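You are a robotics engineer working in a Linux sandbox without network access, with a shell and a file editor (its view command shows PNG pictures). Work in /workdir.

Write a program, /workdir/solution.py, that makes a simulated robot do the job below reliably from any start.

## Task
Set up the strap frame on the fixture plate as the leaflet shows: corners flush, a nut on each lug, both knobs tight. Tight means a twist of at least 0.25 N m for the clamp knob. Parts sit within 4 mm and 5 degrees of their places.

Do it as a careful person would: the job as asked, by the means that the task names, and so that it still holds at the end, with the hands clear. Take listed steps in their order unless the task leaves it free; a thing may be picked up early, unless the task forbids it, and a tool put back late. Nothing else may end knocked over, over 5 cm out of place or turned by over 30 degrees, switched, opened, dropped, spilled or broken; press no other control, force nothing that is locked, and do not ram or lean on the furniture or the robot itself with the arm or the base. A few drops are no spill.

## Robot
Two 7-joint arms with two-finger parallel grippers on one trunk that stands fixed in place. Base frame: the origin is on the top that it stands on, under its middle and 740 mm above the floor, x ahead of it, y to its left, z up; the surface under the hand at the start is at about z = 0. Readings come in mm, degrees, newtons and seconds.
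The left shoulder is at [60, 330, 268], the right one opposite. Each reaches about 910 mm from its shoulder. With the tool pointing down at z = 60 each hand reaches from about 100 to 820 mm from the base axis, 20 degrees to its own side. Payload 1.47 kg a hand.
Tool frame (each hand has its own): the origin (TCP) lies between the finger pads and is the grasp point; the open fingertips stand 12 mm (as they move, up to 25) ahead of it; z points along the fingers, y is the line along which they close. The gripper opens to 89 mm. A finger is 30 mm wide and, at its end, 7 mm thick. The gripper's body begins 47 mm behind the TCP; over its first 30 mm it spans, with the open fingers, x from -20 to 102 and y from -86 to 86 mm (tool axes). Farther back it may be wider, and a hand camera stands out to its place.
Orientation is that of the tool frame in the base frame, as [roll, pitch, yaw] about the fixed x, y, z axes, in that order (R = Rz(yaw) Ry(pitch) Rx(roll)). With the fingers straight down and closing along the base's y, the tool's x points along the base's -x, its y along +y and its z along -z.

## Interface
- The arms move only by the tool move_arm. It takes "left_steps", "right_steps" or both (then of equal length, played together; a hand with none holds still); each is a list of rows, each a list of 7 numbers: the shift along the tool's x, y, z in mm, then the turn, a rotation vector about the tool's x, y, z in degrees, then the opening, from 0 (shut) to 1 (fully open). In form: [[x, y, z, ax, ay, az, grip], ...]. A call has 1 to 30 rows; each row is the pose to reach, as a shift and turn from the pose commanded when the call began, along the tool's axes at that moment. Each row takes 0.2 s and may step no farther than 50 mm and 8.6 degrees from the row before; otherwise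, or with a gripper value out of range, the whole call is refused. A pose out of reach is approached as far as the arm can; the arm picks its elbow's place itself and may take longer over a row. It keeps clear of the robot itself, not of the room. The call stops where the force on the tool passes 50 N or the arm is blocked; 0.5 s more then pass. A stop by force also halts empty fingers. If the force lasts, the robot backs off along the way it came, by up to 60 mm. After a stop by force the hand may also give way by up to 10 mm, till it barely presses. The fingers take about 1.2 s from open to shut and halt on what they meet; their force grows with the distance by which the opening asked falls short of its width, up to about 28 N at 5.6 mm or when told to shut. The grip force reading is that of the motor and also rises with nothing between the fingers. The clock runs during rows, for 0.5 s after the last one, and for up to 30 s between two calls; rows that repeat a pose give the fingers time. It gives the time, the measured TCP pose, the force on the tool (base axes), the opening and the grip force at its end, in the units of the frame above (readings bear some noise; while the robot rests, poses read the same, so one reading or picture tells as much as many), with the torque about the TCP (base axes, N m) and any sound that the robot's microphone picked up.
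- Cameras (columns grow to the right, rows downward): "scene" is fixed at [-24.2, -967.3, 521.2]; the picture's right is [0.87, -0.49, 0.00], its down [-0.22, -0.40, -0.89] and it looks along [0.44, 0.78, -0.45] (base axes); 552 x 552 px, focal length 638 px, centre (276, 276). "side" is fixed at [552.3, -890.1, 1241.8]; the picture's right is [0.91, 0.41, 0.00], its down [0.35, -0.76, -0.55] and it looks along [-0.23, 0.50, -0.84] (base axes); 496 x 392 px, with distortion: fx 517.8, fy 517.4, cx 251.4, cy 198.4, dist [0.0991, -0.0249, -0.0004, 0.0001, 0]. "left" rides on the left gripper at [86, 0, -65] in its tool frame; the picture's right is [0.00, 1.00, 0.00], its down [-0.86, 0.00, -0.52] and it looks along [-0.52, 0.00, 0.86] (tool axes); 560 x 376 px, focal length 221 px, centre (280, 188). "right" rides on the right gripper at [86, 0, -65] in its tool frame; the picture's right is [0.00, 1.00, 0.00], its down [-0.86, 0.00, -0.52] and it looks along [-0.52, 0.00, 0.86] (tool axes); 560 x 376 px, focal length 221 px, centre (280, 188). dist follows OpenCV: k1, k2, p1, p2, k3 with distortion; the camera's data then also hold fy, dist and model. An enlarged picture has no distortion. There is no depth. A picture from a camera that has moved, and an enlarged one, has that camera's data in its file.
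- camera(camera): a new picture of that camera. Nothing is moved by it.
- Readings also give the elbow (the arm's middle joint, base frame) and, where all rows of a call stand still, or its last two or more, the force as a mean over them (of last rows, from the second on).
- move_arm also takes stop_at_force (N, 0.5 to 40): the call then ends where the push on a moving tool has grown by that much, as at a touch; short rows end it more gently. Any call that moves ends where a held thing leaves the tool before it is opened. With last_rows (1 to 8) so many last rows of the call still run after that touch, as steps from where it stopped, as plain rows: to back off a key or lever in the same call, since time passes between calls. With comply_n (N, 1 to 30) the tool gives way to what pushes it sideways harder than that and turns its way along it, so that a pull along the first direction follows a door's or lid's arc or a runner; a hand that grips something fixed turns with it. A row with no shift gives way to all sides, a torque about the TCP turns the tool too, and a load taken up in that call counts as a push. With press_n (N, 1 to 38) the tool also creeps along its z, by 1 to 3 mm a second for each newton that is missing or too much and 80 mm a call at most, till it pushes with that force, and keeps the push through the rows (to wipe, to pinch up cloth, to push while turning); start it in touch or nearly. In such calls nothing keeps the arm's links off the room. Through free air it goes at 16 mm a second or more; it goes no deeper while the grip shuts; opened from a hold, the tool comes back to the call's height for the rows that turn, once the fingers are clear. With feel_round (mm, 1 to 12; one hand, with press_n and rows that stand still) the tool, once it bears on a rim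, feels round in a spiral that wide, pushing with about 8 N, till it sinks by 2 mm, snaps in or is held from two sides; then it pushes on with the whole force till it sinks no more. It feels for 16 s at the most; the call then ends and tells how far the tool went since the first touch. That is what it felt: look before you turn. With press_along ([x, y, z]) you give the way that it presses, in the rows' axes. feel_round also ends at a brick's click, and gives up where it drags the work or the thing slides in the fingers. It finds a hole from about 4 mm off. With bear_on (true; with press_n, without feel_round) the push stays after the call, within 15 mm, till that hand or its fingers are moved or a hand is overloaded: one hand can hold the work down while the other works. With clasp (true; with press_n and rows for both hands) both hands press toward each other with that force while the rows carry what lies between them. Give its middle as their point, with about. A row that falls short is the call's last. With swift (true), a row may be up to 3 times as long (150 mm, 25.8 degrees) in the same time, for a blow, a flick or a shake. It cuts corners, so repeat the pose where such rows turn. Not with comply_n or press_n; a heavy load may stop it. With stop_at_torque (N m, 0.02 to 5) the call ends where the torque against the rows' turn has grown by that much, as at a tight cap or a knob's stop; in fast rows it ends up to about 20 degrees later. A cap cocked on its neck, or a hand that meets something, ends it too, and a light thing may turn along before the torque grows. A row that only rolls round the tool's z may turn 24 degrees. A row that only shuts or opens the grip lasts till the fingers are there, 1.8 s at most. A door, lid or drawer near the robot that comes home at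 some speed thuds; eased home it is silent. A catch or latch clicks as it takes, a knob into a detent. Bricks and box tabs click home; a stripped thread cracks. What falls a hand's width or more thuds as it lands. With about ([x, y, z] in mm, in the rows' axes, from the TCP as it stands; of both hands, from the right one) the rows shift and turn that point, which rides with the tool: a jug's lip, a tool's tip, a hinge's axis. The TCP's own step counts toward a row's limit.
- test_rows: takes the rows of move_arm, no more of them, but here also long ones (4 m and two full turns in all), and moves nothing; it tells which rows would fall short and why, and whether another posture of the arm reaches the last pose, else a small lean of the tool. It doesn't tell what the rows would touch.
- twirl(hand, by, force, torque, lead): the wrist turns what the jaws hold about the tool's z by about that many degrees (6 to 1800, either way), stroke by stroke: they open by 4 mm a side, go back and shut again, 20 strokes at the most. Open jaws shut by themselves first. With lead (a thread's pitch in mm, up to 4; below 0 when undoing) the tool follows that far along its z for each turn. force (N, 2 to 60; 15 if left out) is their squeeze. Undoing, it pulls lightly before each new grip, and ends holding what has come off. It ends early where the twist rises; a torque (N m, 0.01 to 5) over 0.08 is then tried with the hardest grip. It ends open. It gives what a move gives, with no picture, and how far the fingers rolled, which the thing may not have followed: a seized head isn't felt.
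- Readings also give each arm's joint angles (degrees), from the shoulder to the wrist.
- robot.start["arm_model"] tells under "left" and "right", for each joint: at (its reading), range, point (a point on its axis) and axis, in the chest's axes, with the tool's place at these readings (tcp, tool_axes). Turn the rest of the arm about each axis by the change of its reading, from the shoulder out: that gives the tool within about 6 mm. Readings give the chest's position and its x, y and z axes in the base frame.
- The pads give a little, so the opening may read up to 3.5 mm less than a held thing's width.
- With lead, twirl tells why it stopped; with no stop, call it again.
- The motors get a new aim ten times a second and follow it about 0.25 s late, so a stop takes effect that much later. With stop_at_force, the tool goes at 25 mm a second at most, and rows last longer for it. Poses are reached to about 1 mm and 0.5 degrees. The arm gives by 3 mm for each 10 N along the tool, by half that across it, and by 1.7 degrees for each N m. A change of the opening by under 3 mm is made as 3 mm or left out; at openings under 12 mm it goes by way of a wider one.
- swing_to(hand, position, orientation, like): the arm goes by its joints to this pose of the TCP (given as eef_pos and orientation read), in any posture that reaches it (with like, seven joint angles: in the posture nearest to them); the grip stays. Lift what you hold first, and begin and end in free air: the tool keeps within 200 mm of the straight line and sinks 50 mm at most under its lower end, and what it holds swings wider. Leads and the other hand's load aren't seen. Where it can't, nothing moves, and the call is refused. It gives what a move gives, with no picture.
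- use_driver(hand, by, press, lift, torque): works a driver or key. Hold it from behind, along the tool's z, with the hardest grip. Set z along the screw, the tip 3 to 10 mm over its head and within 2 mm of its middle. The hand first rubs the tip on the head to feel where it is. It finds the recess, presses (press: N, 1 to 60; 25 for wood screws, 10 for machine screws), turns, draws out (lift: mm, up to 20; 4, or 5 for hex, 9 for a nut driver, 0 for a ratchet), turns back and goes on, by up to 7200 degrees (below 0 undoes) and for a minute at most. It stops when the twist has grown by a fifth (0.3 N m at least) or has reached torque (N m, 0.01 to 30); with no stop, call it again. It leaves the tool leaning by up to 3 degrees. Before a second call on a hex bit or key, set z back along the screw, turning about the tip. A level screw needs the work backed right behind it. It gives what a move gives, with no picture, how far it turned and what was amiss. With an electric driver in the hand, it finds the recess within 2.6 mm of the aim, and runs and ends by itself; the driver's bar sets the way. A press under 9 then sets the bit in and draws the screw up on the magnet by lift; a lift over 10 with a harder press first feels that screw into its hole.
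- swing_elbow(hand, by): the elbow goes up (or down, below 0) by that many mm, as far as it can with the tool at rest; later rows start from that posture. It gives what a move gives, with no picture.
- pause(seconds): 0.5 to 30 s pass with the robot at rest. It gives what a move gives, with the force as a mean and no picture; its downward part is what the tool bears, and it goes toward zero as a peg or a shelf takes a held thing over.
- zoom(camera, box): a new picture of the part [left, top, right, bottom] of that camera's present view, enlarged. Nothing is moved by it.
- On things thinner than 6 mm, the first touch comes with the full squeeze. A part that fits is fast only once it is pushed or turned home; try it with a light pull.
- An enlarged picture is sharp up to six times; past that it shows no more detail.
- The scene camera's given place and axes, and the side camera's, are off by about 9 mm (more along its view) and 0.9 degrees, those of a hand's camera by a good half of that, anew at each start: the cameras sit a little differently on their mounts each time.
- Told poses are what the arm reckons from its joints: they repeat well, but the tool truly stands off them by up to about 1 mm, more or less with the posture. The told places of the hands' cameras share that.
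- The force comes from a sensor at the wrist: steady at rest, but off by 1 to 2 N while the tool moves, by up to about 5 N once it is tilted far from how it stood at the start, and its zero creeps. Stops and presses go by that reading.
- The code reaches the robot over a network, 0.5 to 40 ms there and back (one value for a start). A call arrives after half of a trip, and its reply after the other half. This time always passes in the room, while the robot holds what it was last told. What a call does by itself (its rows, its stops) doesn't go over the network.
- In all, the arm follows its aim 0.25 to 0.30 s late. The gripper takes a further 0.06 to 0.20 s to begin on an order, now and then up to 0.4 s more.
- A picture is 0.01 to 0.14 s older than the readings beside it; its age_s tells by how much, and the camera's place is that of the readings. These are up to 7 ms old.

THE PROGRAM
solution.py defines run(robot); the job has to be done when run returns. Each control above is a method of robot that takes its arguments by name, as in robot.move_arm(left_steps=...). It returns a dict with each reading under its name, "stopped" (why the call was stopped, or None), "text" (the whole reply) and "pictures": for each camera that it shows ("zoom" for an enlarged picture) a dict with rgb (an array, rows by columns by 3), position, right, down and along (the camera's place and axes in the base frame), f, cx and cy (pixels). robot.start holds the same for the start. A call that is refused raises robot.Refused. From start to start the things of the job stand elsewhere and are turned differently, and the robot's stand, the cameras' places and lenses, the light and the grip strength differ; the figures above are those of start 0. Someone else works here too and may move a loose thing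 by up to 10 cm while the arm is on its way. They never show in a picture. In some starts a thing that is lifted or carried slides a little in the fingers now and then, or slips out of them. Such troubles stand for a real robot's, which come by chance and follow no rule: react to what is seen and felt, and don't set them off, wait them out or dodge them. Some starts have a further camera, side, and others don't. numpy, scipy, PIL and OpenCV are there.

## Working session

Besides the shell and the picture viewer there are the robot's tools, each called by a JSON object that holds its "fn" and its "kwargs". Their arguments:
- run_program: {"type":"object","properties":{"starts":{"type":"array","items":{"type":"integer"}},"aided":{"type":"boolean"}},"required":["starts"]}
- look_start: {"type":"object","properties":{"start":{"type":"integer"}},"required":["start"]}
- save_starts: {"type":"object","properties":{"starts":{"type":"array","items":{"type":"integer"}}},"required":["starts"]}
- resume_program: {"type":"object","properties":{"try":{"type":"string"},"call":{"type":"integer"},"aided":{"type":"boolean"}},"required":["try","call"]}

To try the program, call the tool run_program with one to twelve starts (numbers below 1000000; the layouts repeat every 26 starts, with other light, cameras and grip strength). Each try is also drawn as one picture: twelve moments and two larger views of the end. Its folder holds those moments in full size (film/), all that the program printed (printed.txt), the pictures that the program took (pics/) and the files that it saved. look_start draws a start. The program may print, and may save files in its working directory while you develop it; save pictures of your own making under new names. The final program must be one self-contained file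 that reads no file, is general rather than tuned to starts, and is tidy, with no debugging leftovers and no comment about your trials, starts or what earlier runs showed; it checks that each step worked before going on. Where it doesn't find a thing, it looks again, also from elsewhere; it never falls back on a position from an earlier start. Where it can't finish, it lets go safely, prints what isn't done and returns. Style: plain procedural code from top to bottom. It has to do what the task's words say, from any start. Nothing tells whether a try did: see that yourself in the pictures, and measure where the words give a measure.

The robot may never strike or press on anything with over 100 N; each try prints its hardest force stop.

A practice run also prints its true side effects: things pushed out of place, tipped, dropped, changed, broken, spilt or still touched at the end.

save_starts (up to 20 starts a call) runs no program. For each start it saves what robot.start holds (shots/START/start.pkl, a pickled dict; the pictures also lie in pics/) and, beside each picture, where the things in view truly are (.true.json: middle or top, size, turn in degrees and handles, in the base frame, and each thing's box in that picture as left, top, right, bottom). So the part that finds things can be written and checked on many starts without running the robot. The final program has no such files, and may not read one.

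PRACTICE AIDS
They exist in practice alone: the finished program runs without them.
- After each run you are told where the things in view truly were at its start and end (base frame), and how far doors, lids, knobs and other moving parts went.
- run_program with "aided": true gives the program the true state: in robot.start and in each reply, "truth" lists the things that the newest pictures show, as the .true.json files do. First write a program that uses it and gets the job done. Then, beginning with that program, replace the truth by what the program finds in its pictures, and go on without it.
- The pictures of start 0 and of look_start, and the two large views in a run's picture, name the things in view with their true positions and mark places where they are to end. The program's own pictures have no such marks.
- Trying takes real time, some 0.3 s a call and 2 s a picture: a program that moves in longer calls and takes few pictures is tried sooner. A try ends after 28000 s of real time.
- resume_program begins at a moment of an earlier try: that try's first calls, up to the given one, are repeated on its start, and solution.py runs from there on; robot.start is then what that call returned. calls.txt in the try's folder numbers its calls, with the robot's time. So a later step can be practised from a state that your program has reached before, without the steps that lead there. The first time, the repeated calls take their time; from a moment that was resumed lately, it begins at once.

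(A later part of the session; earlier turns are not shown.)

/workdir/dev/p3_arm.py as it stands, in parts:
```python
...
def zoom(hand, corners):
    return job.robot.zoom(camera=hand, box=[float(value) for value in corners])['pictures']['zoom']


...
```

```bash
cd /workdir; cat dev/p4_job.py
```

```text
# ---------------------------------------------------------------- taking stock

def loose(kind):
    return [thing for thing in job.things if thing['kind'] == kind and 'place' not in thing]


def all_but(*left_out):
    return [thing for thing in job.things if not any(thing is other for other in left_out)]


def get_ready(robot):
    job.__dict__.update(robot=robot, reading=dict(robot.start), held=None, out=set(SIDES), refused=[], bare=None,
                        camera_fix={hand: np.eye(4) for hand in SIDES}, opening=dict.fromkeys(SIDES, 0),
                        table_tint={}, plate={}, lens={}, things=[dict(kind='stand', pose=flat(0, 0))])
    job.aim = {hand: tool(hand) for hand in SIDES}
    for hand in SIDES:
        view = view_of(hand, robot.start['pictures'][hand])
        job.lens[hand] = dict(f=view['f'], centre=view['centre'], size=view['size'],
                              mount=inv(tool(hand)) @ view['told'])
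        job.things.append(dict(kind='column', pose=flat(*shoulder(hand)[:2])))
    for hand in SIDES:
        move(hand, raised(job.aim[hand], max(1, 330 - job.aim[hand][2, 3])))


def find_plate():
    for hand, eye, yaw in (('left', (330, 20, 480), 0), ('right', (330, -150, 480), -20),
                           ('left', (400, 250, 480), 180), ('right', (400, -250, 480), 180)):
        use(hand)
        if look_from(hand, eye, yaw, 25):
            view = wide_view(hand)
            learn_table_tint(view)
            plate = spot_plate(view)
            if plate is not None:
                job.things[:0] = [dict(kind=kind, pose=plate) for kind in ('plate', 'plate fittings')]
                return
    raise Trouble('the fixture plate is not to be seen')


def first_survey():
    """Calibrates both cameras on the plate and finds what stands on the bench."""
    views = []
    for hand in sorted(SIDES, key=lambda hand: hand not in job.out):
        plate = job.things[0]['pose']
        far = look_over_side(hand)
        if not far:
            raise Trouble(f'the {hand} camera cannot be brought over the bench')
        learn_table_tint(far[0])
        if not views:
            job.things += find_leaflet(far, plate, job.things)
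        job.plate[hand] = calibrate(look_round(hand, plate[:3, 3], 215, wide_view) + far, plate)
        job.things[0]['pose'] = job.things[1]['pose'] = np.mean(list(job.plate.values()), axis=0)
        views += far
    job.things = [thing for thing in job.things if thing['kind'] != 'leaflet']
    job.things += find_leaflet(views, job.things[0]['pose'], job.things)
    for kind in ('rack', 'rail'):
        job.things += find(views, kind, 1, job.things, BENCH)
    take_stock(views)


def take_stock(views):
    """Finds all parts that are not fitted yet."""
    parts = [kind for kind in LOOKS if kind in GRIPS]
    job.things = [thing for thing in job.things if 'place' in thing or thing['kind'] not in parts + ['clutter']]
    for kind in parts:
        count = sum(step[0] == kind for step in PLAN) - sum(thing['kind'] == kind for thing in job.things)
        if count:
            job.things += find(views, kind, count, job.things, BENCH)
    job.things += find_clutter(views, job.things)
    xs, ys = (np.arange(low, high, 5.0) for low, high in BENCH)
    job.bare = np.nan_to_num(from_above(views, 'table', xs, ys, 0)).max(0) > 0.5


def survey(aside):
    hands = sorted(SIDES, key=lambda hand: hand not in job.out)
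    take_stock([view for hand in hands for view in look_over_side(hand, aside)])


def nearest_hand(point):
    return min(SIDES, key=lambda hand: abs(norm((point - shoulder(hand))[:2]) - 380) - 80 * (hand in job.out))


def look_for(thing, reach):
    """Looks round a thing's last place, and drops it from the list if it is not within reach of there."""
    point = np.array((*middle_of(thing)[:2], 10))
    job.things = all_but(thing)
    views = look_round(nearest_hand(point), point, 200 + 0.6 * reach, panorama)
    if views:
        region = np.add.outer(point[:2], np.array((-1, 1)) * (reach + SHAPES[thing['kind']]['radius']))
        job.things += [dict(found, checked=True) for found in find(views, thing['kind'], 1, job.things, region)
                       if found['sure'] > 0.4]


def choose(kind):
    """The easiest loose part of a kind. Doubtful ones get a closer look, missing ones a new survey."""
    for aside in (35, -35, 0, None):
        for _ in range(6):
            if not loose(kind):
                break
            thing = max(loose(kind), key=lambda thing: min(thing['sure'], 0.6) + 0.01 * thing['sure']
                        - lean(thing['pose']) / 500 - 0.2 * thing.get('failures', 0))
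            if thing['sure'] > 0 and (thing.get('checked') or thing['sure'] > 0.5 and lean(thing['pose']) < 1):
                return thing
            look_for(thing, 40 if thing['sure'] else 170)
        if aside is not None:
            survey(aside)
    raise Trouble(f'no {kind} is to be found')


# ---------------------------------------------------------------- planning a grip

# For each kind: the turn from its y to the line on which the fingers close, its width there, the height of
# the point that they take, how far that point may lie off the middle, and how far the tips reach past it.
GRIPS = {
    'stop pin': (0, 25, 28, 0, (11, 7, 4)),
    'locating pin': (0, 8, 29, 0, (11, 6, 2.5)),
    'long tube': (0, 25, 12.5, 66, (7, 2)),
    'short tube': (0, 25, 12.5, 15, (7, 2)),
    'lug': (90, 58, 3, 0, (2,)),
    'nut': (0, 17, 4.5, 0, (3.2, 1.5)),
    'bar': (0, 22, 5, 36, (3.6, 1.5)),
    'washer': (0, 28, 2.3, 0, (5, 1.6)),
    'knob': (0, 35.5, 20, 0, (9, 4)),
}


def grips(kind):
    """Tool poses in a kind's own frame, each with its cost, the best first."""
    yaw, width, height, off, depths = GRIPS[kind]
    found = []
    for tilt in (0, 12, -12, 24, -24, 34, -34, 45, -45, 55, 65):
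        for along in {off * k / 3 for k in range(-3, 4)}:
            for depth in depths:
                for shift in (0, 5, -5, 9, -9):
                    T = flat(along, 0, height) @ pose(axes=hand_axes(yaw, tilt))
                    cost = abs(tilt) / 12 + abs(along) / 18 + 1.5 * (1 - depth / depths[0]) + abs(shift) / 8
                    found.append((cost, T @ flat(-shift, 0, depth - finger_reach(width))))
    return sorted(found, key=lambda grip: grip[0])


def twins(kind, T):
    """The poses in which a kind looks the same as in T."""
    period = LOOKS[kind][1][0][1]
    if period == 1 and lean(T) % 180 > 5:
        T = T @ flat(0, 0, 0, heading(T[2, :2]))
    return [T @ flat(0, 0, 0, yaw) for yaw in range(0, 360, max(period, 15))]


def roomy(poses, grip, width, points):
    """Of a thing's poses, those at which the hand has room: (cost, pose, opening of the fingers)."""
    found = []
    for T in poses:
        at = T @ grip
        if abs(at[2, 1]) < 0.3 and at[2, 2] < -0.35:
            for cost, gap in ((0, 7), (0.6, 3.5)):
                fingers = np.array(finger_boxes(width, width + 2 * gap))
                fingers[:2, 1, 2] -= 1
                for P in (at, raised(at, 12), raised(at, 30), raised(at, 50), overhead(at)):
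                    finger_room = clearance(P, fingers, points)
                    body_room = clearance(P, BODY_BOXES, points) if finger_room >= 1.5 else 0
                    if body_room < 5:
                        break
                    cost += 0.5 / finger_room + 2 * (1 / body_room - 1 / 30)
                else:
                    found.append((cost, T, width + 2 * gap))
                    break
    return found


def reachable(hand, options, grip):
    """The best of these options that the arm can come down to, with the arm's strain added to its cost."""
    options = [option for option in options if not any(
        who == hand and np.less(apart(option[1] @ grip, P), (12, 10)).all() for who, P in job.refused)]
    if not options:
        return None
    poses = [T @ grip for _, T, _ in options]
    above, room_above = postures(hand, [overhead(P) for P in poses])
    below, room = postures(hand, poses, above)
    room = np.minimum(room, room_above)
    stretch = ramp(norm(poses[0][:2, 3] - shoulder(hand)[:2]), 450, 750)
    strain = ramp(room, 25, 5) + stretch + np.abs(above[:, 6]) / 900 + np.abs(below[:, [2, 4]]).sum(1) / 120
    costs = np.where(room > 3, strain + [option[0] for option in options], np.inf)
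    return (costs.min(), *options[costs.argmin()][1:]) if np.isfinite(costs.min()) else None


def around(points, place, reach=330):
    return points[norm(points[:, :2] - place[:2], axis=1) < reach]


def plan_move(thing, goals, candidates):
    """The best hand and grip to take a thing and set it at one of the goal poses. None if there is none."""
    kind, points, best = thing['kind'], obstacles(thing), None
    width, starts = GRIPS[kind][1], twins(kind, thing['pose'])
    here, there = around(points, middle_of(thing)), around(points, goals[0][:3, 3])
    for cost, grip in candidates:
        if best and cost > best['cost'] - 1.5:
            break
        picks = roomy(starts, grip, width, here)
        places = picks and roomy(goals, grip, width, there)
        for hand in SIDES:
            pick = places and reachable(hand, picks, grip)
            place = pick and reachable(hand, places, grip)
            if place:
                total = cost + pick[0] + place[0] + 0.2 * (hand not in job.out)
                if not best or total < best['cost']:
                    best = dict(cost=total, hand=hand, grip=grip, start=pick[1], opening=pick[2],
                                goal=place[1], release=place[2])
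    return best


def free_spots(thing):
    """Bare places on the bench that are handy for the arms, the best first."""
    xs, ys = (np.arange(low, high, 5.0) for low, high in BENCH)
    room = 5 * cv2.distanceTransform((job.bare & (relief(all_but(thing), xs, ys) == 0)).astype(np.uint8),
                                     cv2.DIST_L2, 5)
    reaches = [np.hypot(xs[:, None] - shoulder(hand)[0], ys - shoulder(hand)[1]) for hand in SIDES]
    worth = (np.minimum(room, SHAPES[thing['kind']]['radius'] + 50) - 0.05 * np.hypot(
        xs[:, None] - middle_of(thing)[0], ys - middle_of(thing)[1]) - 0.5 * np.maximum(290 - np.min(reaches, 0), 0)
        - 0.5 * np.maximum(np.min(reaches, 0) - 560, 0)).astype(np.float32)
    worth[room < 35] = -np.inf
    for _ in range(5):
        i, j = np.unravel_index(worth.argmax(), worth.shape)
        if np.isfinite(worth[i, j]):
            yield xs[i], ys[j]
        cv2.circle(worth, (int(j), int(i)), 16, -np.inf, -1)


def rests_at(thing, spot, way):
    """The poses in which a thing can lie at a spot, clear of all else."""
    corners, points = SHAPES[thing['kind']]['corners'], around(obstacles(thing), spot)
    bounds = [(corners.min(0), corners.max(0))]
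    poses = [flat(*spot, 0, yaw) @ way[0] for yaw in range(0, 360, 15)]
    return [T for T in poses if clearance(raised(T, 30), bounds, points + (0, 0, 30)) > 18]


def plan_set_down(thing, candidates):
    """A way to set a thing on the bench where it is easier to take: upright, or at least nearer to that."""
    for way in LOOKS[thing['kind']][1]:
        if lean(way[0]) < max(1, lean(thing['pose']) - 30):
            for spot in free_spots(thing):
                goals = rests_at(thing, spot, way)
                plan = goals and plan_move(thing, goals, candidates)
                if plan:
                    return plan
    return None


# ---------------------------------------------------------------- taking and setting down

def come_over(hand, T):
    """Brings a hand into free air over a pose, and makes sure that it can go down to it."""
    use(hand)
    rise(hand)
    if not (travel(hand, overhead(T))
            and 'short' not in job.robot.test_rows(**rows_through(hand, [raised(T, 50), T]))['text']):
        job.refused.append((hand, T))
        raise Trouble(f'the {hand} arm does not reach there')


def sight(hand, thing, spread):
    """Corrects a lying thing's pose from a new picture."""
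    view = close_view(hand, thing, 6 + spread)
    sway = min(15, 70 * spread / SHAPES[thing['kind']]['radius'])
    T, share = fit([view], thing['kind'], thing['pose'], (spread, spread, 0, 0, 0, sway), all_but(thing))
    if share < 0.3 or colour_share([view], dict(thing, pose=T), all_but(thing)) < 0.15:
        thing['sure'] = 0
        raise Trouble(f"the {thing['kind']} is not where it was")
    correction = T @ inv(thing['pose'])
    thing['pose'] = T
    return correction


def take(thing, plan):
    """Grips a thing as planned and lifts it."""
    hand, kind, start = plan['hand'], thing['kind'], plan['start']
    width, round_ = GRIPS[kind][1], LOOKS[kind][1][0][1] == 1 and lean(start) < 5
    come_over(hand, start @ plan['grip'])
    set_grip(hand, max(plan['opening'], 45))
    for spread in (5, 2):
        moved = sight(hand, thing, spread) @ start
        start = pose(moved[:3, 3], (start if round_ else moved)[:3, :3])
        if spread > 2:
            top = apply(start, SHAPES[kind]['corners'])[:, 2].max()
            at = start @ plan['grip']
            move(hand, raised(at, np.clip(top + 38 - at[2, 3], 25, 70)))
    at = start @ plan['grip']
    job.opening[hand] = plan['opening']
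    move(hand, raised(at, job.aim[hand][2, 3] - at[2, 3]), raised(at, job.aim[hand][2, 3] - at[2, 3]))
    feel(hand, at, 4)
    if tool(hand)[2, 3] - at[2, 3] > 2.5:
        thing['sure'] = 0
        raise Trouble(f'the fingers met something on their way down to the {kind}')
    set_grip(hand, 0)
    if not -4.5 < job.reading[hand + '_grip_width'] - width < 3:
        set_grip(hand, plan['opening'])
        thing['sure'] = 0
        raise Trouble(f'the fingers did not close on the {kind}')
    thing.update(in_hand=squared(inv(tool(hand)) @ start, kind), width=width)
    job.held = thing
    rise(hand)


def squared(in_hand, kind):
    """A thing's pose in the hand once the pads have centred it and turned it flat to them."""
    yaw, _, height = GRIPS[kind][:3]
    line = in_hand[:3, :3] @ turn((0, 0, yaw))[:, 1]
    T = in_hand.copy()
    T[:3, :3] = turn(np.degrees(np.cross(line, (0, np.sign(line[1]), 0)))) @ T[:3, :3]
    T[:3, 3] += apply(in_hand, (0, 0, height)) * (1, 0, 1) - apply(T, (0, 0, height))
    return T


def check_hold(hand):
    """Looks at how the load sits in the fingers."""
    thing, at = job.held, tool(hand)
    view, size = close_view(hand, thing, 10), SHAPES[thing['kind']]['radius']
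    T, share = fit([view], thing['kind'], thing['pose'], (0.5, 1, 0.3, 0.3, 0.3, 0.3), all_but(thing), at[:3, :3], 2)
    slid, better = fit([view], thing['kind'], T, (6, 0.3, 8, 0, min(15, 500 / size), 0), all_but(thing), at[:3, :3], 5)
    if better > share + 0.12:
        T = slid
    thing.update(pose=T, in_hand=inv(at) @ T)


def let_go(hand, opening):
    thing, job.held = job.held, None
    set_grip(hand, opening)
    rise(hand)
    return thing


def set_down(plan):
    """Sets the load on the bench."""
    hand, thing = plan['hand'], job.held
    come_over(hand, plan['goal'] @ inv(thing['in_hand']))
    check_hold(hand)
    at = plan['goal'] @ inv(thing['in_hand'])
    move(hand, raised(at, 50), raised(at, 10), step=25)
    feel(hand, raised(at, -4), 3)
    thing.update(pose=raised(thing['pose'], (plan['goal'] - thing['pose'])[2, 3]), sure=0.4, checked=False)
    let_go(hand, plan['release'])


# ---------------------------------------------------------------- fitting the parts

# How far over its seat a part meets what guides it.
LEAD_IN = {'stop pin': 12, 'locating pin': 14, 'long tube': 30, 'short tube': 25, 'lug': PIN_TOP,
           'nut': PIN_TOP - 6, 'bar': STUD_TOP - 25, 'washer': STUD_TOP - 35, 'knob': STUD_TOP - 40}
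TIGHT = 0.4


def plate_here(hand):
    """The plate's pose as this hand sees it from where it is; that takes out the arm's own error."""
    T, share = fit([wide_view(hand)], 'plate', job.plate[hand], (2, 2, 1.5, 0.3, 0.3, 0.4), job.things[1:], rounds=2)
    return T if share > 0.4 else job.plate[hand]


def seat(plan, place):
    """Lowers the load into its place on the plate."""
    hand, thing = plan['hand'], job.held
    kind, place = thing['kind'], inv(job.things[0]['pose']) @ plan['goal']
    lead = LEAD_IN[kind]
    come_over(hand, raised(plan['goal'], lead) @ inv(thing['in_hand']))
    plate = plate_here(hand)
    for attempt in range(4):
        check_hold(hand)
        at = plate @ place @ inv(thing['in_hand'])
        move(hand, raised(at, lead + 5), step=25)
        miss = (at - tool(hand))[:2, 3]
        at_aim = flat(*miss * (norm(miss) > 0.4)) @ at
        feel(hand, raised(at_aim, -2), 8)
        if kind == 'knob':
            return screw_down(hand, at)
        if tool(hand)[2, 3] - at[2, 3] > lead - 3:
            move(hand, job.aim[hand], press_n=12, feel_round=4, press_along=(-job.aim[hand][2, :3]).tolist())
        if tool(hand)[2, 3] - at[2, 3] < 2.5:
            return None
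        move(hand, raised(at, lead + 12))
    raise Trouble(f'the {kind} does not go into its place')


def screw_down(hand, at):
    """Runs the knob down its stud till it is tight."""
    job.held['pose'] = at @ job.held['in_hand']
    knob, job.held = job.held, None
    for _ in range(5):
        reply = call('twirl', hand=hand, by=1800, force=25, torque=TIGHT, lead=1.5)
        job.aim[hand] = tool(hand)
        if tool(hand)[2, 3] - at[2, 3] < 1.5:
            break
    job.held = knob


def in_place(hand, thing, goal):
    """Whether a picture shows a part sitting at its goal."""
    seen = dict(thing, pose=goal)
    view, size = close_view(hand, seen), SHAPES[thing['kind']]['radius']
    sway = 30 if thing['kind'] == 'knob' else min(10, 200 / size)
    T, share = fit([view], thing['kind'], goal, (3, 3, 0, 0, 0, sway), all_but(thing))
    distance, angle = apart(T, goal)
    thing['pose'] = T
    return share > 0.3 and distance < 3 and (angle < 4 or LOOKS[thing['kind']][1][0][1] == 1 or thing['kind'] == 'knob')


def try_part(kind, place):
    """One go at a step: it fits the part, or sets it or a neighbour where it is easier to take."""
    thing = choose(kind)
    candidates = grips(kind)
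    direct = [(cost, grip) for cost, grip in candidates
              if -grip[2, 2] > 0.8 and (kind != 'knob' or norm(grip[:2, 3]) < 0.1 and -grip[2, 2] > 0.999)]
    plan = plan_move(thing, twins(kind, job.things[0]['pose'] @ place), direct)
    if plan:
        take(thing, plan)
        seat(plan, place)
        let_go(plan['hand'], plan['release'])
        if not in_place(plan['hand'], thing, job.plate[plan['hand']] @ inv(job.things[0]['pose']) @ plan['goal']):
            thing['sure'] = 0
            raise Trouble(f'the {kind} does not sit in its place')
        thing.update(place=place, pose=plan['goal'])
        return True
    neighbours = [other for other in near(thing, job.things, 25) if other['kind'] in GRIPS and 'place' not in other]
    for mover in [thing] + sorted(neighbours, key=lambda other: -depth_in(other, skin_points(thing)).max()):
        plan = plan_set_down(mover, grips(mover['kind']))
        if plan:
            take(mover, plan)
            set_down(plan)
            return False
    thing.update(failures=thing.get('failures', 0) + 1, sure=0.4, checked=False)
    raise Trouble(f'there is no way to grip the {kind}')


def free_hand():
    """Sets down what the hand still holds."""
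    thing, (hand,) = job.held, job.out
    rise(hand)
    for spot in free_spots(thing):
        grip = inv(thing['in_hand'])
        ways = [way for way in LOOKS[thing['kind']][1]]
        for way in ways:
            goals = rests_at(thing, spot, way)
            best = reachable(hand, roomy(goals, grip, thing['width'], around(obstacles(thing), spot)), grip)
            if best:
                return set_down(dict(hand=hand, goal=best[1], release=best[2]))
    feel(hand, raised(job.aim[hand], -job.aim[hand][2, 3]), 3)
    let_go(hand, thing['width'] + 12)['sure'] = 0


def fit_part(kind, place):
    why = 'it was set aside too often'
    for _ in range(12):
        try:
            if job.held:
                free_hand()
            if try_part(kind, place):
                return
        except (Trouble, job.robot.Refused) as trouble:
            why = trouble
            print(f'Trying again: {why}.')
    raise Trouble(why)


def run(robot):
    done = 0
    try:
        get_ready(robot)
        find_plate()
        first_survey()
        for kind, place in PLAN:
            fit_part(kind, place)
            done += 1
        print('The frame is set up.')
    except (Trouble, robot.Refused) as trouble:
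        print(f"Stopped: {trouble}. Not fitted: {', '.join(kind for kind, _ in PLAN[done:])}.")
    for hand in job.out:
        park(hand)
```

```bash
cd /workdir; cat dev/debug.py dev/log.sh dev/fits.py dev/t_lib.py dev/t_hold.py; ls runs
```

```text
# ======== dev only
import time as _time, pickle as _pickle, os as _os, traceback as _tb
np.set_printoptions(suppress=True, linewidth=200, precision=1)
_D = dict(n=0, t0=_time.time(), k=0, depth=0)
def say(*a):
    print('%4d %5.0f' % (_D['n'], _time.time() - _D['t0']), *a, file=open('say.txt', 'a'))
def _P(T):
    if T is None: return None
    return '[%.1f %.1f %.1f|y%.1f L%.1f]' % (*T[:3, 3], heading(T[:, 1]) - 90, min(lean(T), 180 - lean(T)))
def _keep(tag, obj):
    _D['k'] += 1
    _os.makedirs('d', exist_ok=True)
    _pickle.dump(obj, open('d/%03d_%s.pkl' % (_D['k'], tag), 'wb'))
    return _D['k']
def _slim(views): return [dict(v, cache={}) for v in views]
def _state(): return {k: v for k, v in job.__dict__.items() if k not in ('robot', 'reading')}
class _Spy:
    def __init__(s, robot): s.r, s.start, s.Refused = robot, robot.start, robot.Refused
    def __getattr__(s, name):
        def f(**kw):
            _D['n'] += 1
            try: r = getattr(s.r, name)(**kw)
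            except s.Refused as x:
                say('   REFUSED', name, x); raise
            h = kw.get('hand') or ('left' if 'left_steps' in kw else 'right')
            if name == 'test_rows' and 'short' in r['text']: say('   test_rows', r['text'][:300])
            if name in ('move_arm', 'swing_to', 'twirl'):
                opt = {k: v for k, v in kw.items() if not k.endswith('steps') and k not in ('hand', 'position', 'orientation', 'like')}
                say('     ', name[:5], h[0], np.array(r[h + '_eef_pos']), 'F', np.array(r[h + '_contact_force']), 'w', r[h + '_grip_width'], r[h + '_grip_force'], 't%.0f' % r['t'], opt or '', r['stopped'] or '',
                    np.round(np.array(r[h + '_joint angles']) - kw['like']) if 'like' in kw and np.abs(np.array(r[h + '_joint angles']) - kw['like']).max() > 12 else '')
                if name == 'twirl' or 'feel_round' in kw: say('   TEXT', [l for l in r['text'].split('\n') if not l.startswith(('left_', 'right_', 'chest', 't:'))], r[h + '_moment'], r[h + '_joint angles'])
            return r
        return f
def _wrap(name, after=None, before=None):
    f = globals()[name]
    def g(*a, **kw):
        if before: before(*a, **kw)
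        r = f(*a, **kw)
        if after: after(r, *a, **kw)
        return r
    globals()[name] = g
def _fit_after(r, views, kind, T, spread, others=(), axes=np.eye(3), rounds=4):
    import sys
    who = sys._getframe(2).f_code.co_name
    if who in ('sight', 'check_hold', 'plate_here', 'in_place', 'locate_guide', 'verify'):
        m = SHAPES[kind]['middle']
        k = _keep(who, dict(views=_slim(views), kind=kind, T0=T, T=r[0], spread=spread, others=[o for o in others if o['kind'] != 'clutter'], axes=axes, share=r[1], tint=job.table_tint))
        say('   fit', k, who, kind, 'share %.2f' % r[1], 'd', axes.T @ (apply(r[0], m) - apply(T, m)), axes.T @ rotvec_of(r[0][:3, :3] @ T[:3, :3].T))
_wrap('fit', _fit_after)
_wrap('calibrate', lambda r, v, p: say('calibrate', len(v), _P(r), job.camera_fix[v[0]['hand']][:3, 3], _keep('cal', dict(views=_slim(v), plate=p))))
_wrap('take_stock', lambda r, v: say('stock', _keep('stock', dict(views=_slim(v), job=_state(), start={k: x for k, x in job.robot.start.items() if k != 'pictures'})), *['%s %.2f %s;' % (t['kind'], t.get('sure', 1), _P(t['pose'])) for t in job.things if t['kind'] in LOOKS and 'place' not in t], sum(t['kind'] == 'clutter' for t in job.things)))
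def _find_after(r, views, kind, count, others, region):
    if region is not BENCH:
        say('find', kind, len(views), ['%.2f %s' % (t['sure'], _P(t['pose'])) for t in r], _keep('find', dict(views=_slim(views), kind=kind, others=others, region=region, found=r, job=_state())))
_wrap('find', _find_after)
_wrap('plan_move', lambda r, t, g, c: say('plan', t['kind'], _P(t['pose']), '->', _P(g[0]), r and '%s cost %.1f pick %s place %s open %.0f/%.0f' % (r['hand'], r['cost'], _P(r['start'] @ r['grip']), _P(r['goal'] @ r['grip']), r['opening'], r['release'])))
_wrap('fit_part', before=lambda k, p: (say('STEP', k, p[:2, 3], _keep('step', _state()))))
_wrap('travel', lambda r, h, T: r or say('   NO ROUTE', h, _P(T)))
_init = Trouble.__init__
Trouble.__init__ = lambda s, *a: (say('TROUBLE', *a), _init(s, *a))[1]
_run = run
def run(robot):
    try: _run(_Spy(robot))
    except Exception:
        say(_tb.format_exc()); raise
    say('END')
#!/bin/bash
# log.sh RUN : events only
grep -v -E "^ *[0-9]+ +[0-9]+ {6,}(move_|swing)" /workdir/runs/$1/say.txt | cut -c1-${2:-200}
# fits.py RUN k1 k2 ... : draws saved fits
exec(open('/workdir/dev/t_lib.py').read())
ims=[]; ks=sys.argv[2:]; size=300 if len(ks)>8 else 420
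for k in ks:
    r,k=(k.split(':') if ':' in k else (sys.argv[1],k)); d=get(r,int(k)); im=crop(d['views'][0],dict(kind=d['kind'],pose=d['T']),d['others'],size=size,pad=1.5 if SHAPES[d['kind']]['radius']<50 else 1.15)
    cv2.putText(im,'%s %.2f'%(k,d['share']),(4,16),0,.55,(255,255,0),1); ims.append(im)
sheet(ims,5 if len(ks)>8 else 4)
import sys,pickle,time,os,json,glob
exec(''.join(open('/workdir/dev/'+f).read() for f in('p1_shapes.py','p2_vision.py','p3_arm.py','p4_job.py')))
from PIL import Image
np.set_printoptions(suppress=True,linewidth=170,precision=2)
exec('def crop'+open('/workdir/dev/t_off.py').read().split('def crop')[1])
def rundir(r): return sorted(glob.glob(f'/workdir/runs/{r}*'))[-1] if not os.path.isdir(f'/workdir/runs/{r}') else f'/workdir/runs/{r}'
def get(r,k):
    f=sorted(glob.glob(rundir(r)+'/d/'+('%03d_*'%k if isinstance(k,int) else '*'+k+'*')))[0]; d=pickle.load(open(f,'rb'))
    if 'job' in d: job.__dict__.update(d['job'])
    if 'things' in d: job.__dict__.update(d)
    if 'tint' in d: job.table_tint=d['tint']
    if 'start' in d: job.robot=SimpleNamespace(start=d['start'])
    return d
def P_(T): return '[%.1f %.1f %.1f|y%.1f L%.1f]' % (*T[:3, 3], heading(T[:, 1]) - 90, lean(T))
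exec(open('/workdir/dev/t_lib.py').read())
np.set_printoptions(precision=1)
last=None
for f in sorted(glob.glob(rundir(sys.argv[1])+'/d/*'))[:200]:
    k=int(os.path.basename(f).split('_')[0])
    if 'sight' in f: last=k
    if 'hold' in f and last==k-2:
        d=pickle.load(open(f,'rb')); kind=d['kind']; ax=d['axes']; m=SHAPES[kind]['middle']; size=SHAPES[kind]['radius']
        A,a=fit(d['views'],kind,d['T0'],(1.5,1.5,1,.5,.5,.5),d['others'],ax,3)
        B,b=fit(d['views'],kind,A,(5,.5,7,.3,min(12,400/size),.3),d['others'],ax,5)
        C,c=fit(d['views'],kind,A,(2,.5,2,.3,4,.3),d['others'],ax,3)
        print(k,kind[:7],d['views'][0]['hand'][0],*['| %.2f %s %.1f'%(s,ax.T@(apply(T,m)-apply(d['T0'],m)),(ax.T@rotvec_of(T[:3,:3]@d['T0'][:3,:3].T))[1]) for T,s in((A,a),(B,b),(C,c))])
002_start0
003_start0
004_start0
005_start0
005_start1
005_start4
006_start0
007_start0
008_start0
009_start0
010_start1
010_start10
010_start11
010_start12
010_start2
010_start3
010_start4
010_start5
010_start6
010_start7
010_start8
010_start9
011_start2
012_start2
```

```bash
cd /workdir; ls runs/012_start2 | head; grep -n "STEP" runs/012_start2/say.txt; sed -n 1,5p runs/012_start2/calls.txt; awk '/STEP lug/{c++} c>=1' runs/012_start2/say.txt | head -120 | cut -c1-260
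```

```text
calls.txt
d
film
film.png
pics
printed.txt
say.txt
solution.py
34: 101   118 STEP stop pin [75. 75.] 4
56: 123   177 STEP stop pin [ 75. -75.] 11
80: 149   226 STEP stop pin [-75.  75.] 18
111: 184   263 STEP stop pin [-75. -75.] 27
295: 433   510 STEP locating pin [ 25. 125.] 80
332: 467   577 STEP locating pin [ -25. -125.] 93
352: 488   595 STEP long tube [49.5  0. ] 100
376: 516   618 STEP long tube [-49.5   0. ] 107
402: 566   676 STEP short tube [ 0.  91.5] 115
424: 588   705 STEP short tube [  0.  -91.5] 122
446: 610   730 STEP lug [ 25. 125.] 129
486: 652   781 STEP lug [ -25. -125.] 142
1 1.3 s move_arm
2 2.6 s move_arm
3 3.4 s move_arm
4 6.1 s swing_to
5 7.1 s pause
 610   730 STEP lug [ 25. 125.] 129
 610   731 plan lug [411.1 -350.7 15.0|y-180.1 L0.0] -> [356.3 5.7 18.1|y-0.0 L0.0] right cost 0.9 pick [411.1 -350.7 37.7|y89.9 L0.0] place [356.3 5.7 40.8|y-90.0 L0.0] open 72/72
 611   732       move_ l [ 331.9 -214.   149.8] F [0.2 0.1 0.8] w 0.0 20.2 t819   
 612   733       swing l [584.2 185.5 238.8] F [ 0.5 -0.2  1. ] w 0.0 20.1 t822   
 614   735       swing l [450.8 580.7 306. ] F [0.3 0.1 0.9] w 0.0 20.9 t826   
 616   737       swing l [121.1 698.6 348.3] F [ 0.2 -0.2  0.6] w 0.0 20.1 t828   
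 618   739       swing r [ 341.3 -582.4  246.8] F [-0.4 -0.1  0.2] w 0.0 22.9 t832   
 620   741       swing r [ 411.  -350.4  150.3] F [ 0.  -0.1  0. ] w 0.0 22.0 t835   
 623   742       move_ r [ 411.  -351.1  150.4] F [-0.2  0.   0. ] w 71.7 0.1 t837   
 624   743    fit 130 sight lug share 0.65 d [ 0.5 -0.   0. ] [0.  0.  0.1]
 625   743       move_ r [ 410.8 -351.1   63.3] F [-0.2  0.1  0.2] w 71.7 0.0 t839   
 626   744    fit 131 sight lug share 0.67 d [ 0.3 -0.2  0. ] [ 0.   0.  -0.1]
 627   745       move_ r [ 411.7 -350.9   63.5] F [-0.3 -0.1  0.1] w 71.7 0.1 t840   
 628   746       move_ r [ 411.2 -351.    38.3] F [-0.3  0.  -0.2] w 71.7 0.1 t843 {'stop_at_force': 4}  
 629   748       move_ r [ 411.2 -351.    38.3] F [-0.1  0.1 -0.1] w 58.1 27.7 t845   
 630   750       move_ r [ 412.5 -351.2  150. ] F [-0.3  0.1 -0.9] w 58.1 27.8 t847   
 631   755       swing r [356.2   6.1 150.1] F [-0.3 -0.2 -0.9] w 58.1 27.7 t850   [-15.   0.  15.  -0.  -1.   0.   1.]
 634   756    fit 132 plate_here plate share 0.94 d [ 0.  -0.5 -0.2] [ 0.1 -0.   0. ]
 635   757    fit 133 check_hold lug share 0.17 d [-0.1 -0.1 -0. ] [ 0. -0. -0.]
 635   757    fit 134 check_hold lug share 0.70 d [ 3.6  0.2 -1.7] [-0.   2.3  0. ]
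 636   759       move_ r [356.6   2.6  78.1] F [-0.4 -0.1 -0.9] w 58.1 28.1 t853   
 637   761       move_ r [357.1   3.   65.1] F [-0.6 -0.3 -0.6] w 58.1 27.9 t856 {'stop_at_force': 8} stopped in row 9 (right hand): the force on the tool changed by as much as was asked; the commanded pose now lies on the row's line, as far along as the tool 
 638   762       move_ r [355.8   2.   85.6] F [-0.4 -0.1 -1.2] w 58.1 27.8 t856   
 639   763    fit 135 check_hold lug share 0.73 d [-0.1  0.1 -0.2] [-0.  -0.2  0.1]
 639   763    fit 136 check_hold lug share 0.74 d [-0.  0. -0.] [-0.  -0.2  0. ]
 640   764       move_ r [356.4   2.9  79.1] F [ 0.   0.3 -0.9] w 58.1 27.8 t858   
 641   766       move_ r [356.3   2.8  64.7] F [-0.3  0.  -0.8] w 58.1 27.6 t860 {'stop_at_force': 8} stopped in row 9 (right hand): the force on the tool changed by as much as was asked; the commanded pose now lies on the row's line, as far along as the tool 
 642   767       move_ r [356.6   2.2  85.9] F [-0.1 -0.1 -0.8] w 58.1 27.5 t860   
 643   768    fit 137 check_hold lug share 0.72 d [ 0.4 -0.1 -0. ] [ 0.  -0.3 -0. ]
 643   768    fit 138 check_hold lug share 0.72 d [-0.1 -0.   0.1] [ 0.  -0.2 -0. ]
 644   769       move_ r [356.5   2.4  79. ] F [-0.3  0.1 -1.1] w 58.1 28.4 t862   
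 645   771       move_ r [357.    3.   64.6] F [-0.2  0.1 -0.8] w 58.1 27.6 t864 {'stop_at_force': 8} stopped in row 9 (right hand): the force on the tool changed by as much as was asked; the commanded pose now lies on the row's line, as far along as the tool 
 646   772       move_ r [356.2   1.4  86.2] F [-0.3 -0.1 -0.8] w 58.1 27.7 t865   
 647   773    fit 139 check_hold lug share 0.58 d [ 0.   0.3 -0. ] [ 0.  -0.1 -0. ]
 647   773    fit 140 check_hold lug share 0.72 d [-0.1  0.  -0.2] [ 0.  -1.1  0. ]
 648   774       move_ r [356.    0.8  79. ] F [-0.1 -0.2 -0.9] w 58.1 28.3 t866   
 649   779       move_ r [355.9   3.1  41.7] F [-0.2 -0.3  1.4] w 58.1 28.1 t870 {'stop_at_force': 8} stopped in row 17 (right hand): the force on the tool changed by as much as was asked; the commanded pose now lies on the row's line, as far along as the tool
 650   780       move_ r [355.8   3.1  41.7] F [-0.2 -0.1  0. ] w 71.7 0.0 t871   
 651   781       move_ r [355.5   3.3 150.4] F [-0.1 -0.3  0.1] w 71.7 0.1 t873   
 652   781    fit 141 in_place lug share 0.73 d [-0.  -1.1  0. ] [ 0.   0.  -0.2]
 652   781 STEP lug [ -25. -125.] 142
 652   782 plan lug [411.0 -412.7 15.0|y-179.9 L0.0] -> [306.2 -244.3 18.1|y-0.0 L0.0] right cost 1.7 pick [411.0 -412.7 37.7|y-269.9 L0.0] place [306.2 -244.3 40.8|y-90.0 L0.0] open 72/72
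 653   784       swing r [ 411.4 -413.5  150. ] F [-0.2 -0.3  0.3] w 71.7 0.0 t877   
 656   785       move_ r [ 411.6 -413.   150. ] F [-0.1 -0.1  0.2] w 71.7 0.0 t878   
 657   785    fit 143 sight lug share 0.60 d [ 0.8 -0.2  0. ] [0.  0.  0.5]
 658   786       move_ r [ 411.3 -412.7   62.2] F [-0.1  0.3 -0.1] w 71.7 0.0 t880   
 659   786    fit 144 sight lug share 0.68 d [-0.3 -0.1  0. ] [ 0.   0.  -0.8]
 660   787       move_ r [ 411.7 -412.4   62.5] F [-0.1  0.   0.3] w 71.7 0.1 t881   
 661   789       move_ r [ 412.  -412.9   37.7] F [-0.2 -0.2  0.3] w 71.7 0.0 t884 {'stop_at_force': 4}  
 662   790       move_ r [ 411.9 -412.9   37.8] F [-0.1 -0.1  0.4] w 58.1 27.6 t885   
 663   792       move_ r [ 411.6 -412.6  149.7] F [-0.1 -0.4 -1.1] w 58.1 27.1 t887   
 664   797       swing r [ 306.4 -244.5  149.2] F [-0.2 -0.3 -1. ] w 58.1 27.0 t891   
 667   798    fit 145 plate_here plate share 0.93 d [ 0.1 -0.1 -0.2] [ 0. -0.  0.]
 668   799    fit 146 check_hold lug share 0.19 d [0.2 0.4 0.1] [-0. -0.  0.]
 668   799    fit 147 check_hold lug share 0.89 d [1.1 0.1 0.7] [-0. -0.  0.]
 669   801       move_ r [ 305.8 -245.5   80. ] F [-0.3 -0.2 -1.1] w 58.1 27.7 t893   
 670   803       move_ r [ 306.3 -245.3   65.3] F [-0.7  0.2  0.6] w 58.1 28.1 t896 {'stop_at_force': 8} stopped in row 9 (right hand): the force on the tool changed by as much as was asked; the commanded pose now lies on the row's line, as far along as the to
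 671   804       move_ r [ 305.2 -245.3   87.5] F [-0.2 -0.1 -1. ] w 58.1 27.1 t896   
 672   805    fit 148 check_hold lug share 0.86 d [-0.5  0.6  0.1] [ 0.   0.2 -0.1]
 672   805    fit 149 check_hold lug share 0.79 d [-0.1  0.1 -0.6] [-0. -2. -0.]
 673   806       move_ r [ 305.6 -245.1   80.8] F [-0.3 -0.1 -1.2] w 58.1 27.8 t898   
 674   808       move_ r [ 305.1 -245.1   65.5] F [0.1 0.  0.5] w 58.1 27.7 t900 {'stop_at_force': 8} stopped in row 8 (right hand): the force on the tool changed by as much as was asked; the commanded pose now lies on the row's line, as far along as the tool 
 675   809       move_ r [ 305.3 -244.4   87.8] F [-0.2 -0.7 -0.9] w 58.1 27.7 t900   
 676   810    fit 150 check_hold lug share 0.86 d [-0.2 -0.4  0. ] [ 0.1 -0.  -0.1]
 676   810    fit 151 check_hold lug share 0.85 d [ 0.5 -0.1 -1.1] [-0.  -1.1  0. ]
 677   811       move_ r [ 306.3 -244.4   80.3] F [-0.2 -0.1 -0.9] w 58.1 27.6 t902   
 678   814       move_ r [ 306.6 -244.7   65.5] F [-0.6 -0.1  0.6] w 58.1 27.6 t904 {'stop_at_force': 8} stopped in row 9 (right hand): the force on the tool changed by as much as was asked; the commanded pose now lies on the row's line, as far along as the to
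 679   815       move_ r [ 305.1 -244.4   87.8] F [ 0.  -0.2 -0.8] w 58.1 27.8 t905   
 680   815    fit 152 check_hold lug share 0.86 d [0.1 0.1 0.3] [-0.   0.2  0. ]
 680   816    fit 153 check_hold lug share 0.85 d [-0.6 -0.1  0.7] [ 0.  -0.4 -0. ]
 681   817       move_ r [ 304.4 -244.3   80.6] F [ 0.2 -0.2 -1. ] w 58.1 27.1 t906   
 682   819       move_ r [ 306.1 -244.2   65.3] F [-0.9  0.   0.7] w 58.1 27.3 t908 {'stop_at_force': 8} stopped in row 9 (right hand): the force on the tool changed by as much as was asked; the commanded pose now lies on the row's line, as far along as the to
 683   820       move_ r [ 304.7 -245.    87.5] F [-0.3 -0.1 -1.2] w 58.1 27.9 t909   
 683   820 TROUBLE the lug does not go into its place
 684   822       move_ r [ 304.1 -244.4  150.7] F [-0.4 -0.3 -0.9] w 58.1 27.0 t910   
 685   824       swing r [ 330.7 -419.6  151.2] F [-0.3 -0.1 -0.8] w 58.1 27.5 t912   
 687   827       swing r [ 235.5 -590.1  149.6] F [-0.3 -0.3 -1.1] w 58.1 27.9 t915   
 690   829    fit 154 check_hold lug share 0.64 d [-1.4 -0.  -0.2] [-0.   0.3  0. ]
 690   829    fit 155 check_hold lug share 0.64 d [ 4.7 -0.1 -5.1] [-0.   4.6  0. ]
 691   831       move_ r [ 236.5 -590.1   33.5] F [-0.2 -0.3 -0.9] w 58.1 28.0 t918   
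 692   833       move_ r [ 236.5 -590.4   22.6] F [0.1 0.1 0.3] w 58.1 27.8 t920 {'stop_at_force': 3} stopped in row 6 (right hand): the force on the tool changed by as much as was asked; the commanded pose now lies on the row's line, as far along as the tool 
 693   834       move_ r [ 236.5 -590.5   22.6] F [-0.2  0.1  0.3] w 71.7 0.1 t921   
 694   835       move_ r [ 236.9 -590.8  149.9] F [-0.3 -0.3  0. ] w 71.7 0.0 t923   
 695   836       move_ r [ 236.9 -590.9  150. ] F [-0.4 -0.2 -0.1] w 0.0 21.5 t924   
 696   839       swing r [ 285.7 -600.   139.5] F [-0.5  0.3  0.3] w 0.0 21.8 t928   
 703   843       swing r [ 236.2 -586.9  149. ] F [-0.2 -0.3  0.3] w 0.0 21.8 t933   
 710   847       swing r [ 192.7 -581.1  141.7] F [-0.1 -0.1 -0.2] w 0.0 21.5 t937   
 717   850       swing r [ 234.1 -593.5  149.1] F [-0.3 -0.1  0. ] w 0.0 21.2 t940   
 723   859 find lug 4 ['0.72 [237.7 -590.2 0.0|y29.9 L0.0]'] 156
 723   859 plan lug [237.7 -590.2 0.0|y29.9 L0.0] -> [306.2 -244.3 18.1|y-0.0 L0.0] right cost 2.3 pick [237.7 -590.2 22.7|y-240.1 L0.0] place [306.2 -244.3 40.8|y-90.0 L0.0] open 72/72
 724   864       swing r [ 237.8 -590.4  150. ] F [-0.1  0.   0.1] w 0.0 21.1 t952   
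 727   865       move_ r [ 237.9 -590.2  149.8] F [-0.2 -0.1 -0.1] w 71.7 0.0 t954   
 728   866    fit 157 sight lug share 0.58 d [-0.1  0.4  0. ] [0.  0.  0.1]
 729   867       move_ r [ 237.9 -590.1   47.3] F [-0.2 -0.3  0.1] w 71.7 0.0 t956   
 730   867    fit 158 sight lug share 0.66 d [ 0.3 -0.6  0. ] [ 0.   0.  -0.5]
 731   868       move_ r [ 238.  -589.7   47.2] F [-0.4 -0.2 -0.2] w 71.7 0.0 t957   
 732   869       move_ r [ 238.2 -590.7   22.5] F [-0.1 -0.4  0. ] w 71.7 0.1 t960 {'stop_at_force': 4}  
 733   871       move_ r [ 238.2 -590.7   22.6] F [-0.5 -0.5  0.1] w 58.1 27.7 t962   
 734   873       move_ r [ 237.7 -589.8  149.8] F [ 0.  -0.4 -1. ] w 58.1 27.6 t964   
 735   876       swing r [ 333.  -420.   151.6] F [-0.3 -0.3 -1. ] w 58.1 27.8 t966   
 737   879       swing r [ 305.7 -244.2  150.3] F [-0.2 -0.1 -0.5] w 58.1 28.2 t969   
 740   880    fit 159 plate_here plate share 0.92 d [-0.2 -0.3 -0.3] [ 0. -0.  0.]
 741   881    fit 160 check_hold lug share 0.85 d [0.8 0.7 0.6] [ 0.   0.4 -0. ]
 741   881    fit 161 check_hold lug share 0.87 d [ 0.1  0.  -0.1] [-0.   0.4 -0. ]
 742   882       move_ r [ 305.3 -245.2   80.1] F [-0.3 -0.4 -1. ] w 58.1 27.5 t971   
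 743   885       move_ r [ 305.8 -245.2   65.5] F [-0.1 -0.2 -0.9] w 58.1 28.1 t974 {'stop_at_force': 8} stopped in row 9 (right hand): the force on the tool changed by as much as was asked; the commanded pose now lies on the row's line, as far along as the to
 744   886       move_ r [ 305.8 -244.    86.9] F [ 0.2 -0.2 -0.9] w 58.1 27.6 t974   
 745   886    fit 162 check_hold lug share 0.84 d [-0.3 -0.1  0.1] [ 0.   0.2 -0. ]
 745   886    fit 163 check_hold lug share 0.83 d [-0.1 -0.   0.1] [-0.   0.1 -0. ]
 746   887       move_ r [ 305.3 -243.8   80.3] F [-0.2 -0.5 -1. ] w 58.1 27.9 t976   
 747   890       move_ r [ 306.7 -243.8   65. ] F [-0.7 -0.3  0.3] w 58.1 27.8 t978 {'stop_at_force': 8} stopped in row 9 (right hand): the force on the tool changed by as much as was asked; the commanded pose now lies on the row's line, as far along as the to
 748   891       move_ r [ 304.9 -244.    87.2] F [-0.3 -0.1 -1. ] w 58.1 27.9 t980   
 749   892    fit 164 check_hold lug share 0.83 d [-0.2  0.1  0.1] [0.  0.2 0.1]
 749   892    fit 165 check_hold lug share 0.77 d [ 1.3  0.1 -1.5] [-0.   1.6  0. ]
 750   893       move_ r [ 305.4 -243.5   80.4] F [-0.2 -0.2 -0.9] w 58.1 27.5 t980   
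 751   895       move_ r [ 305.1 -243.5   64.8] F [-0.8 -0.2  0.8] w 58.1 28.3 t983 {'stop_at_force': 8} stopped in row 9 (right hand): the force on the tool changed by as much as was asked; the commanded pose now lies on the row's line, as far along as the to
 752   896       move_ r [ 305.4 -243.2   87.1] F [-0.5 -0.4 -0.9] w 58.1 27.6 t984   
 753   897    fit 166 check_hold lug share 0.82 d [-0.3  0.4  0. ] [ 0.   0.1 -0. ]
 753   897    fit 167 check_hold lug share 0.81 d [ 0.   0.  -0.1] [-0.   0.1 -0. ]
 754   898       move_ r [ 305.5 -243.1   80.8] F [-0.3 -0.4 -1. ] w 58.1 27.4 t985   
```

View /workdir/start0/pics/000_scene.png

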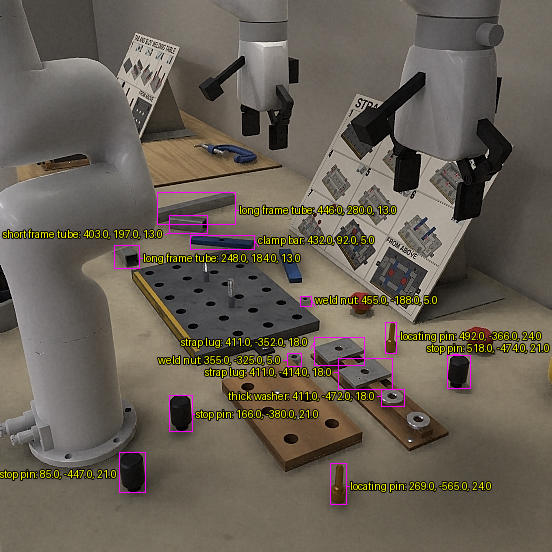

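```bash
cd /workdir; ls *.png; ls runs/005_start0/ runs/005_start0/pics | head -40; ls runs/004_start0/pics | head -20
```

```text
m1.png
m2.png
runs/005_start0/:
calls.txt
film
film.png
pics
printed.txt
solution.py

runs/005_start0/pics:
000_left.json
000_left.png
000_right.json
000_right.png
000_scene.json
000_scene.png
000_side.json
000_side.png
003_left.json
003_left.png
004_zoom.json
004_zoom.png
005_zoom.json
005_zoom.png
006_zoom.json
006_zoom.png
000_left.json
000_left.png
000_right.json
000_right.png
000_scene.json
000_scene.png
000_side.json
000_side.png
003_left.json
003_left.png
004_zoom.json
004_zoom.png
005_zoom.json
005_zoom.png
006_zoom.json
006_zoom.png
009_left.json
009_left.png
010_zoom.json
010_zoom.png
```

```bash
cd /workdir; python -c "
from PIL import Image
import glob
fs=sorted(glob.glob('runs/005_start0/pics/*zoom.png'))
ims=[Image.open(f) for f in fs]; print([i.size for i in ims])
W=max(i.size[0] for i in ims); H=sum(i.size[1] for i in ims)
s=Image.new('RGB',(W,H)); y=0
for i in ims: s.paste(i,(0,y)); y+=i.size[1]
s.save('m2.png')"
```

```text
[(560, 376), (560, 376), (560, 376)]
```

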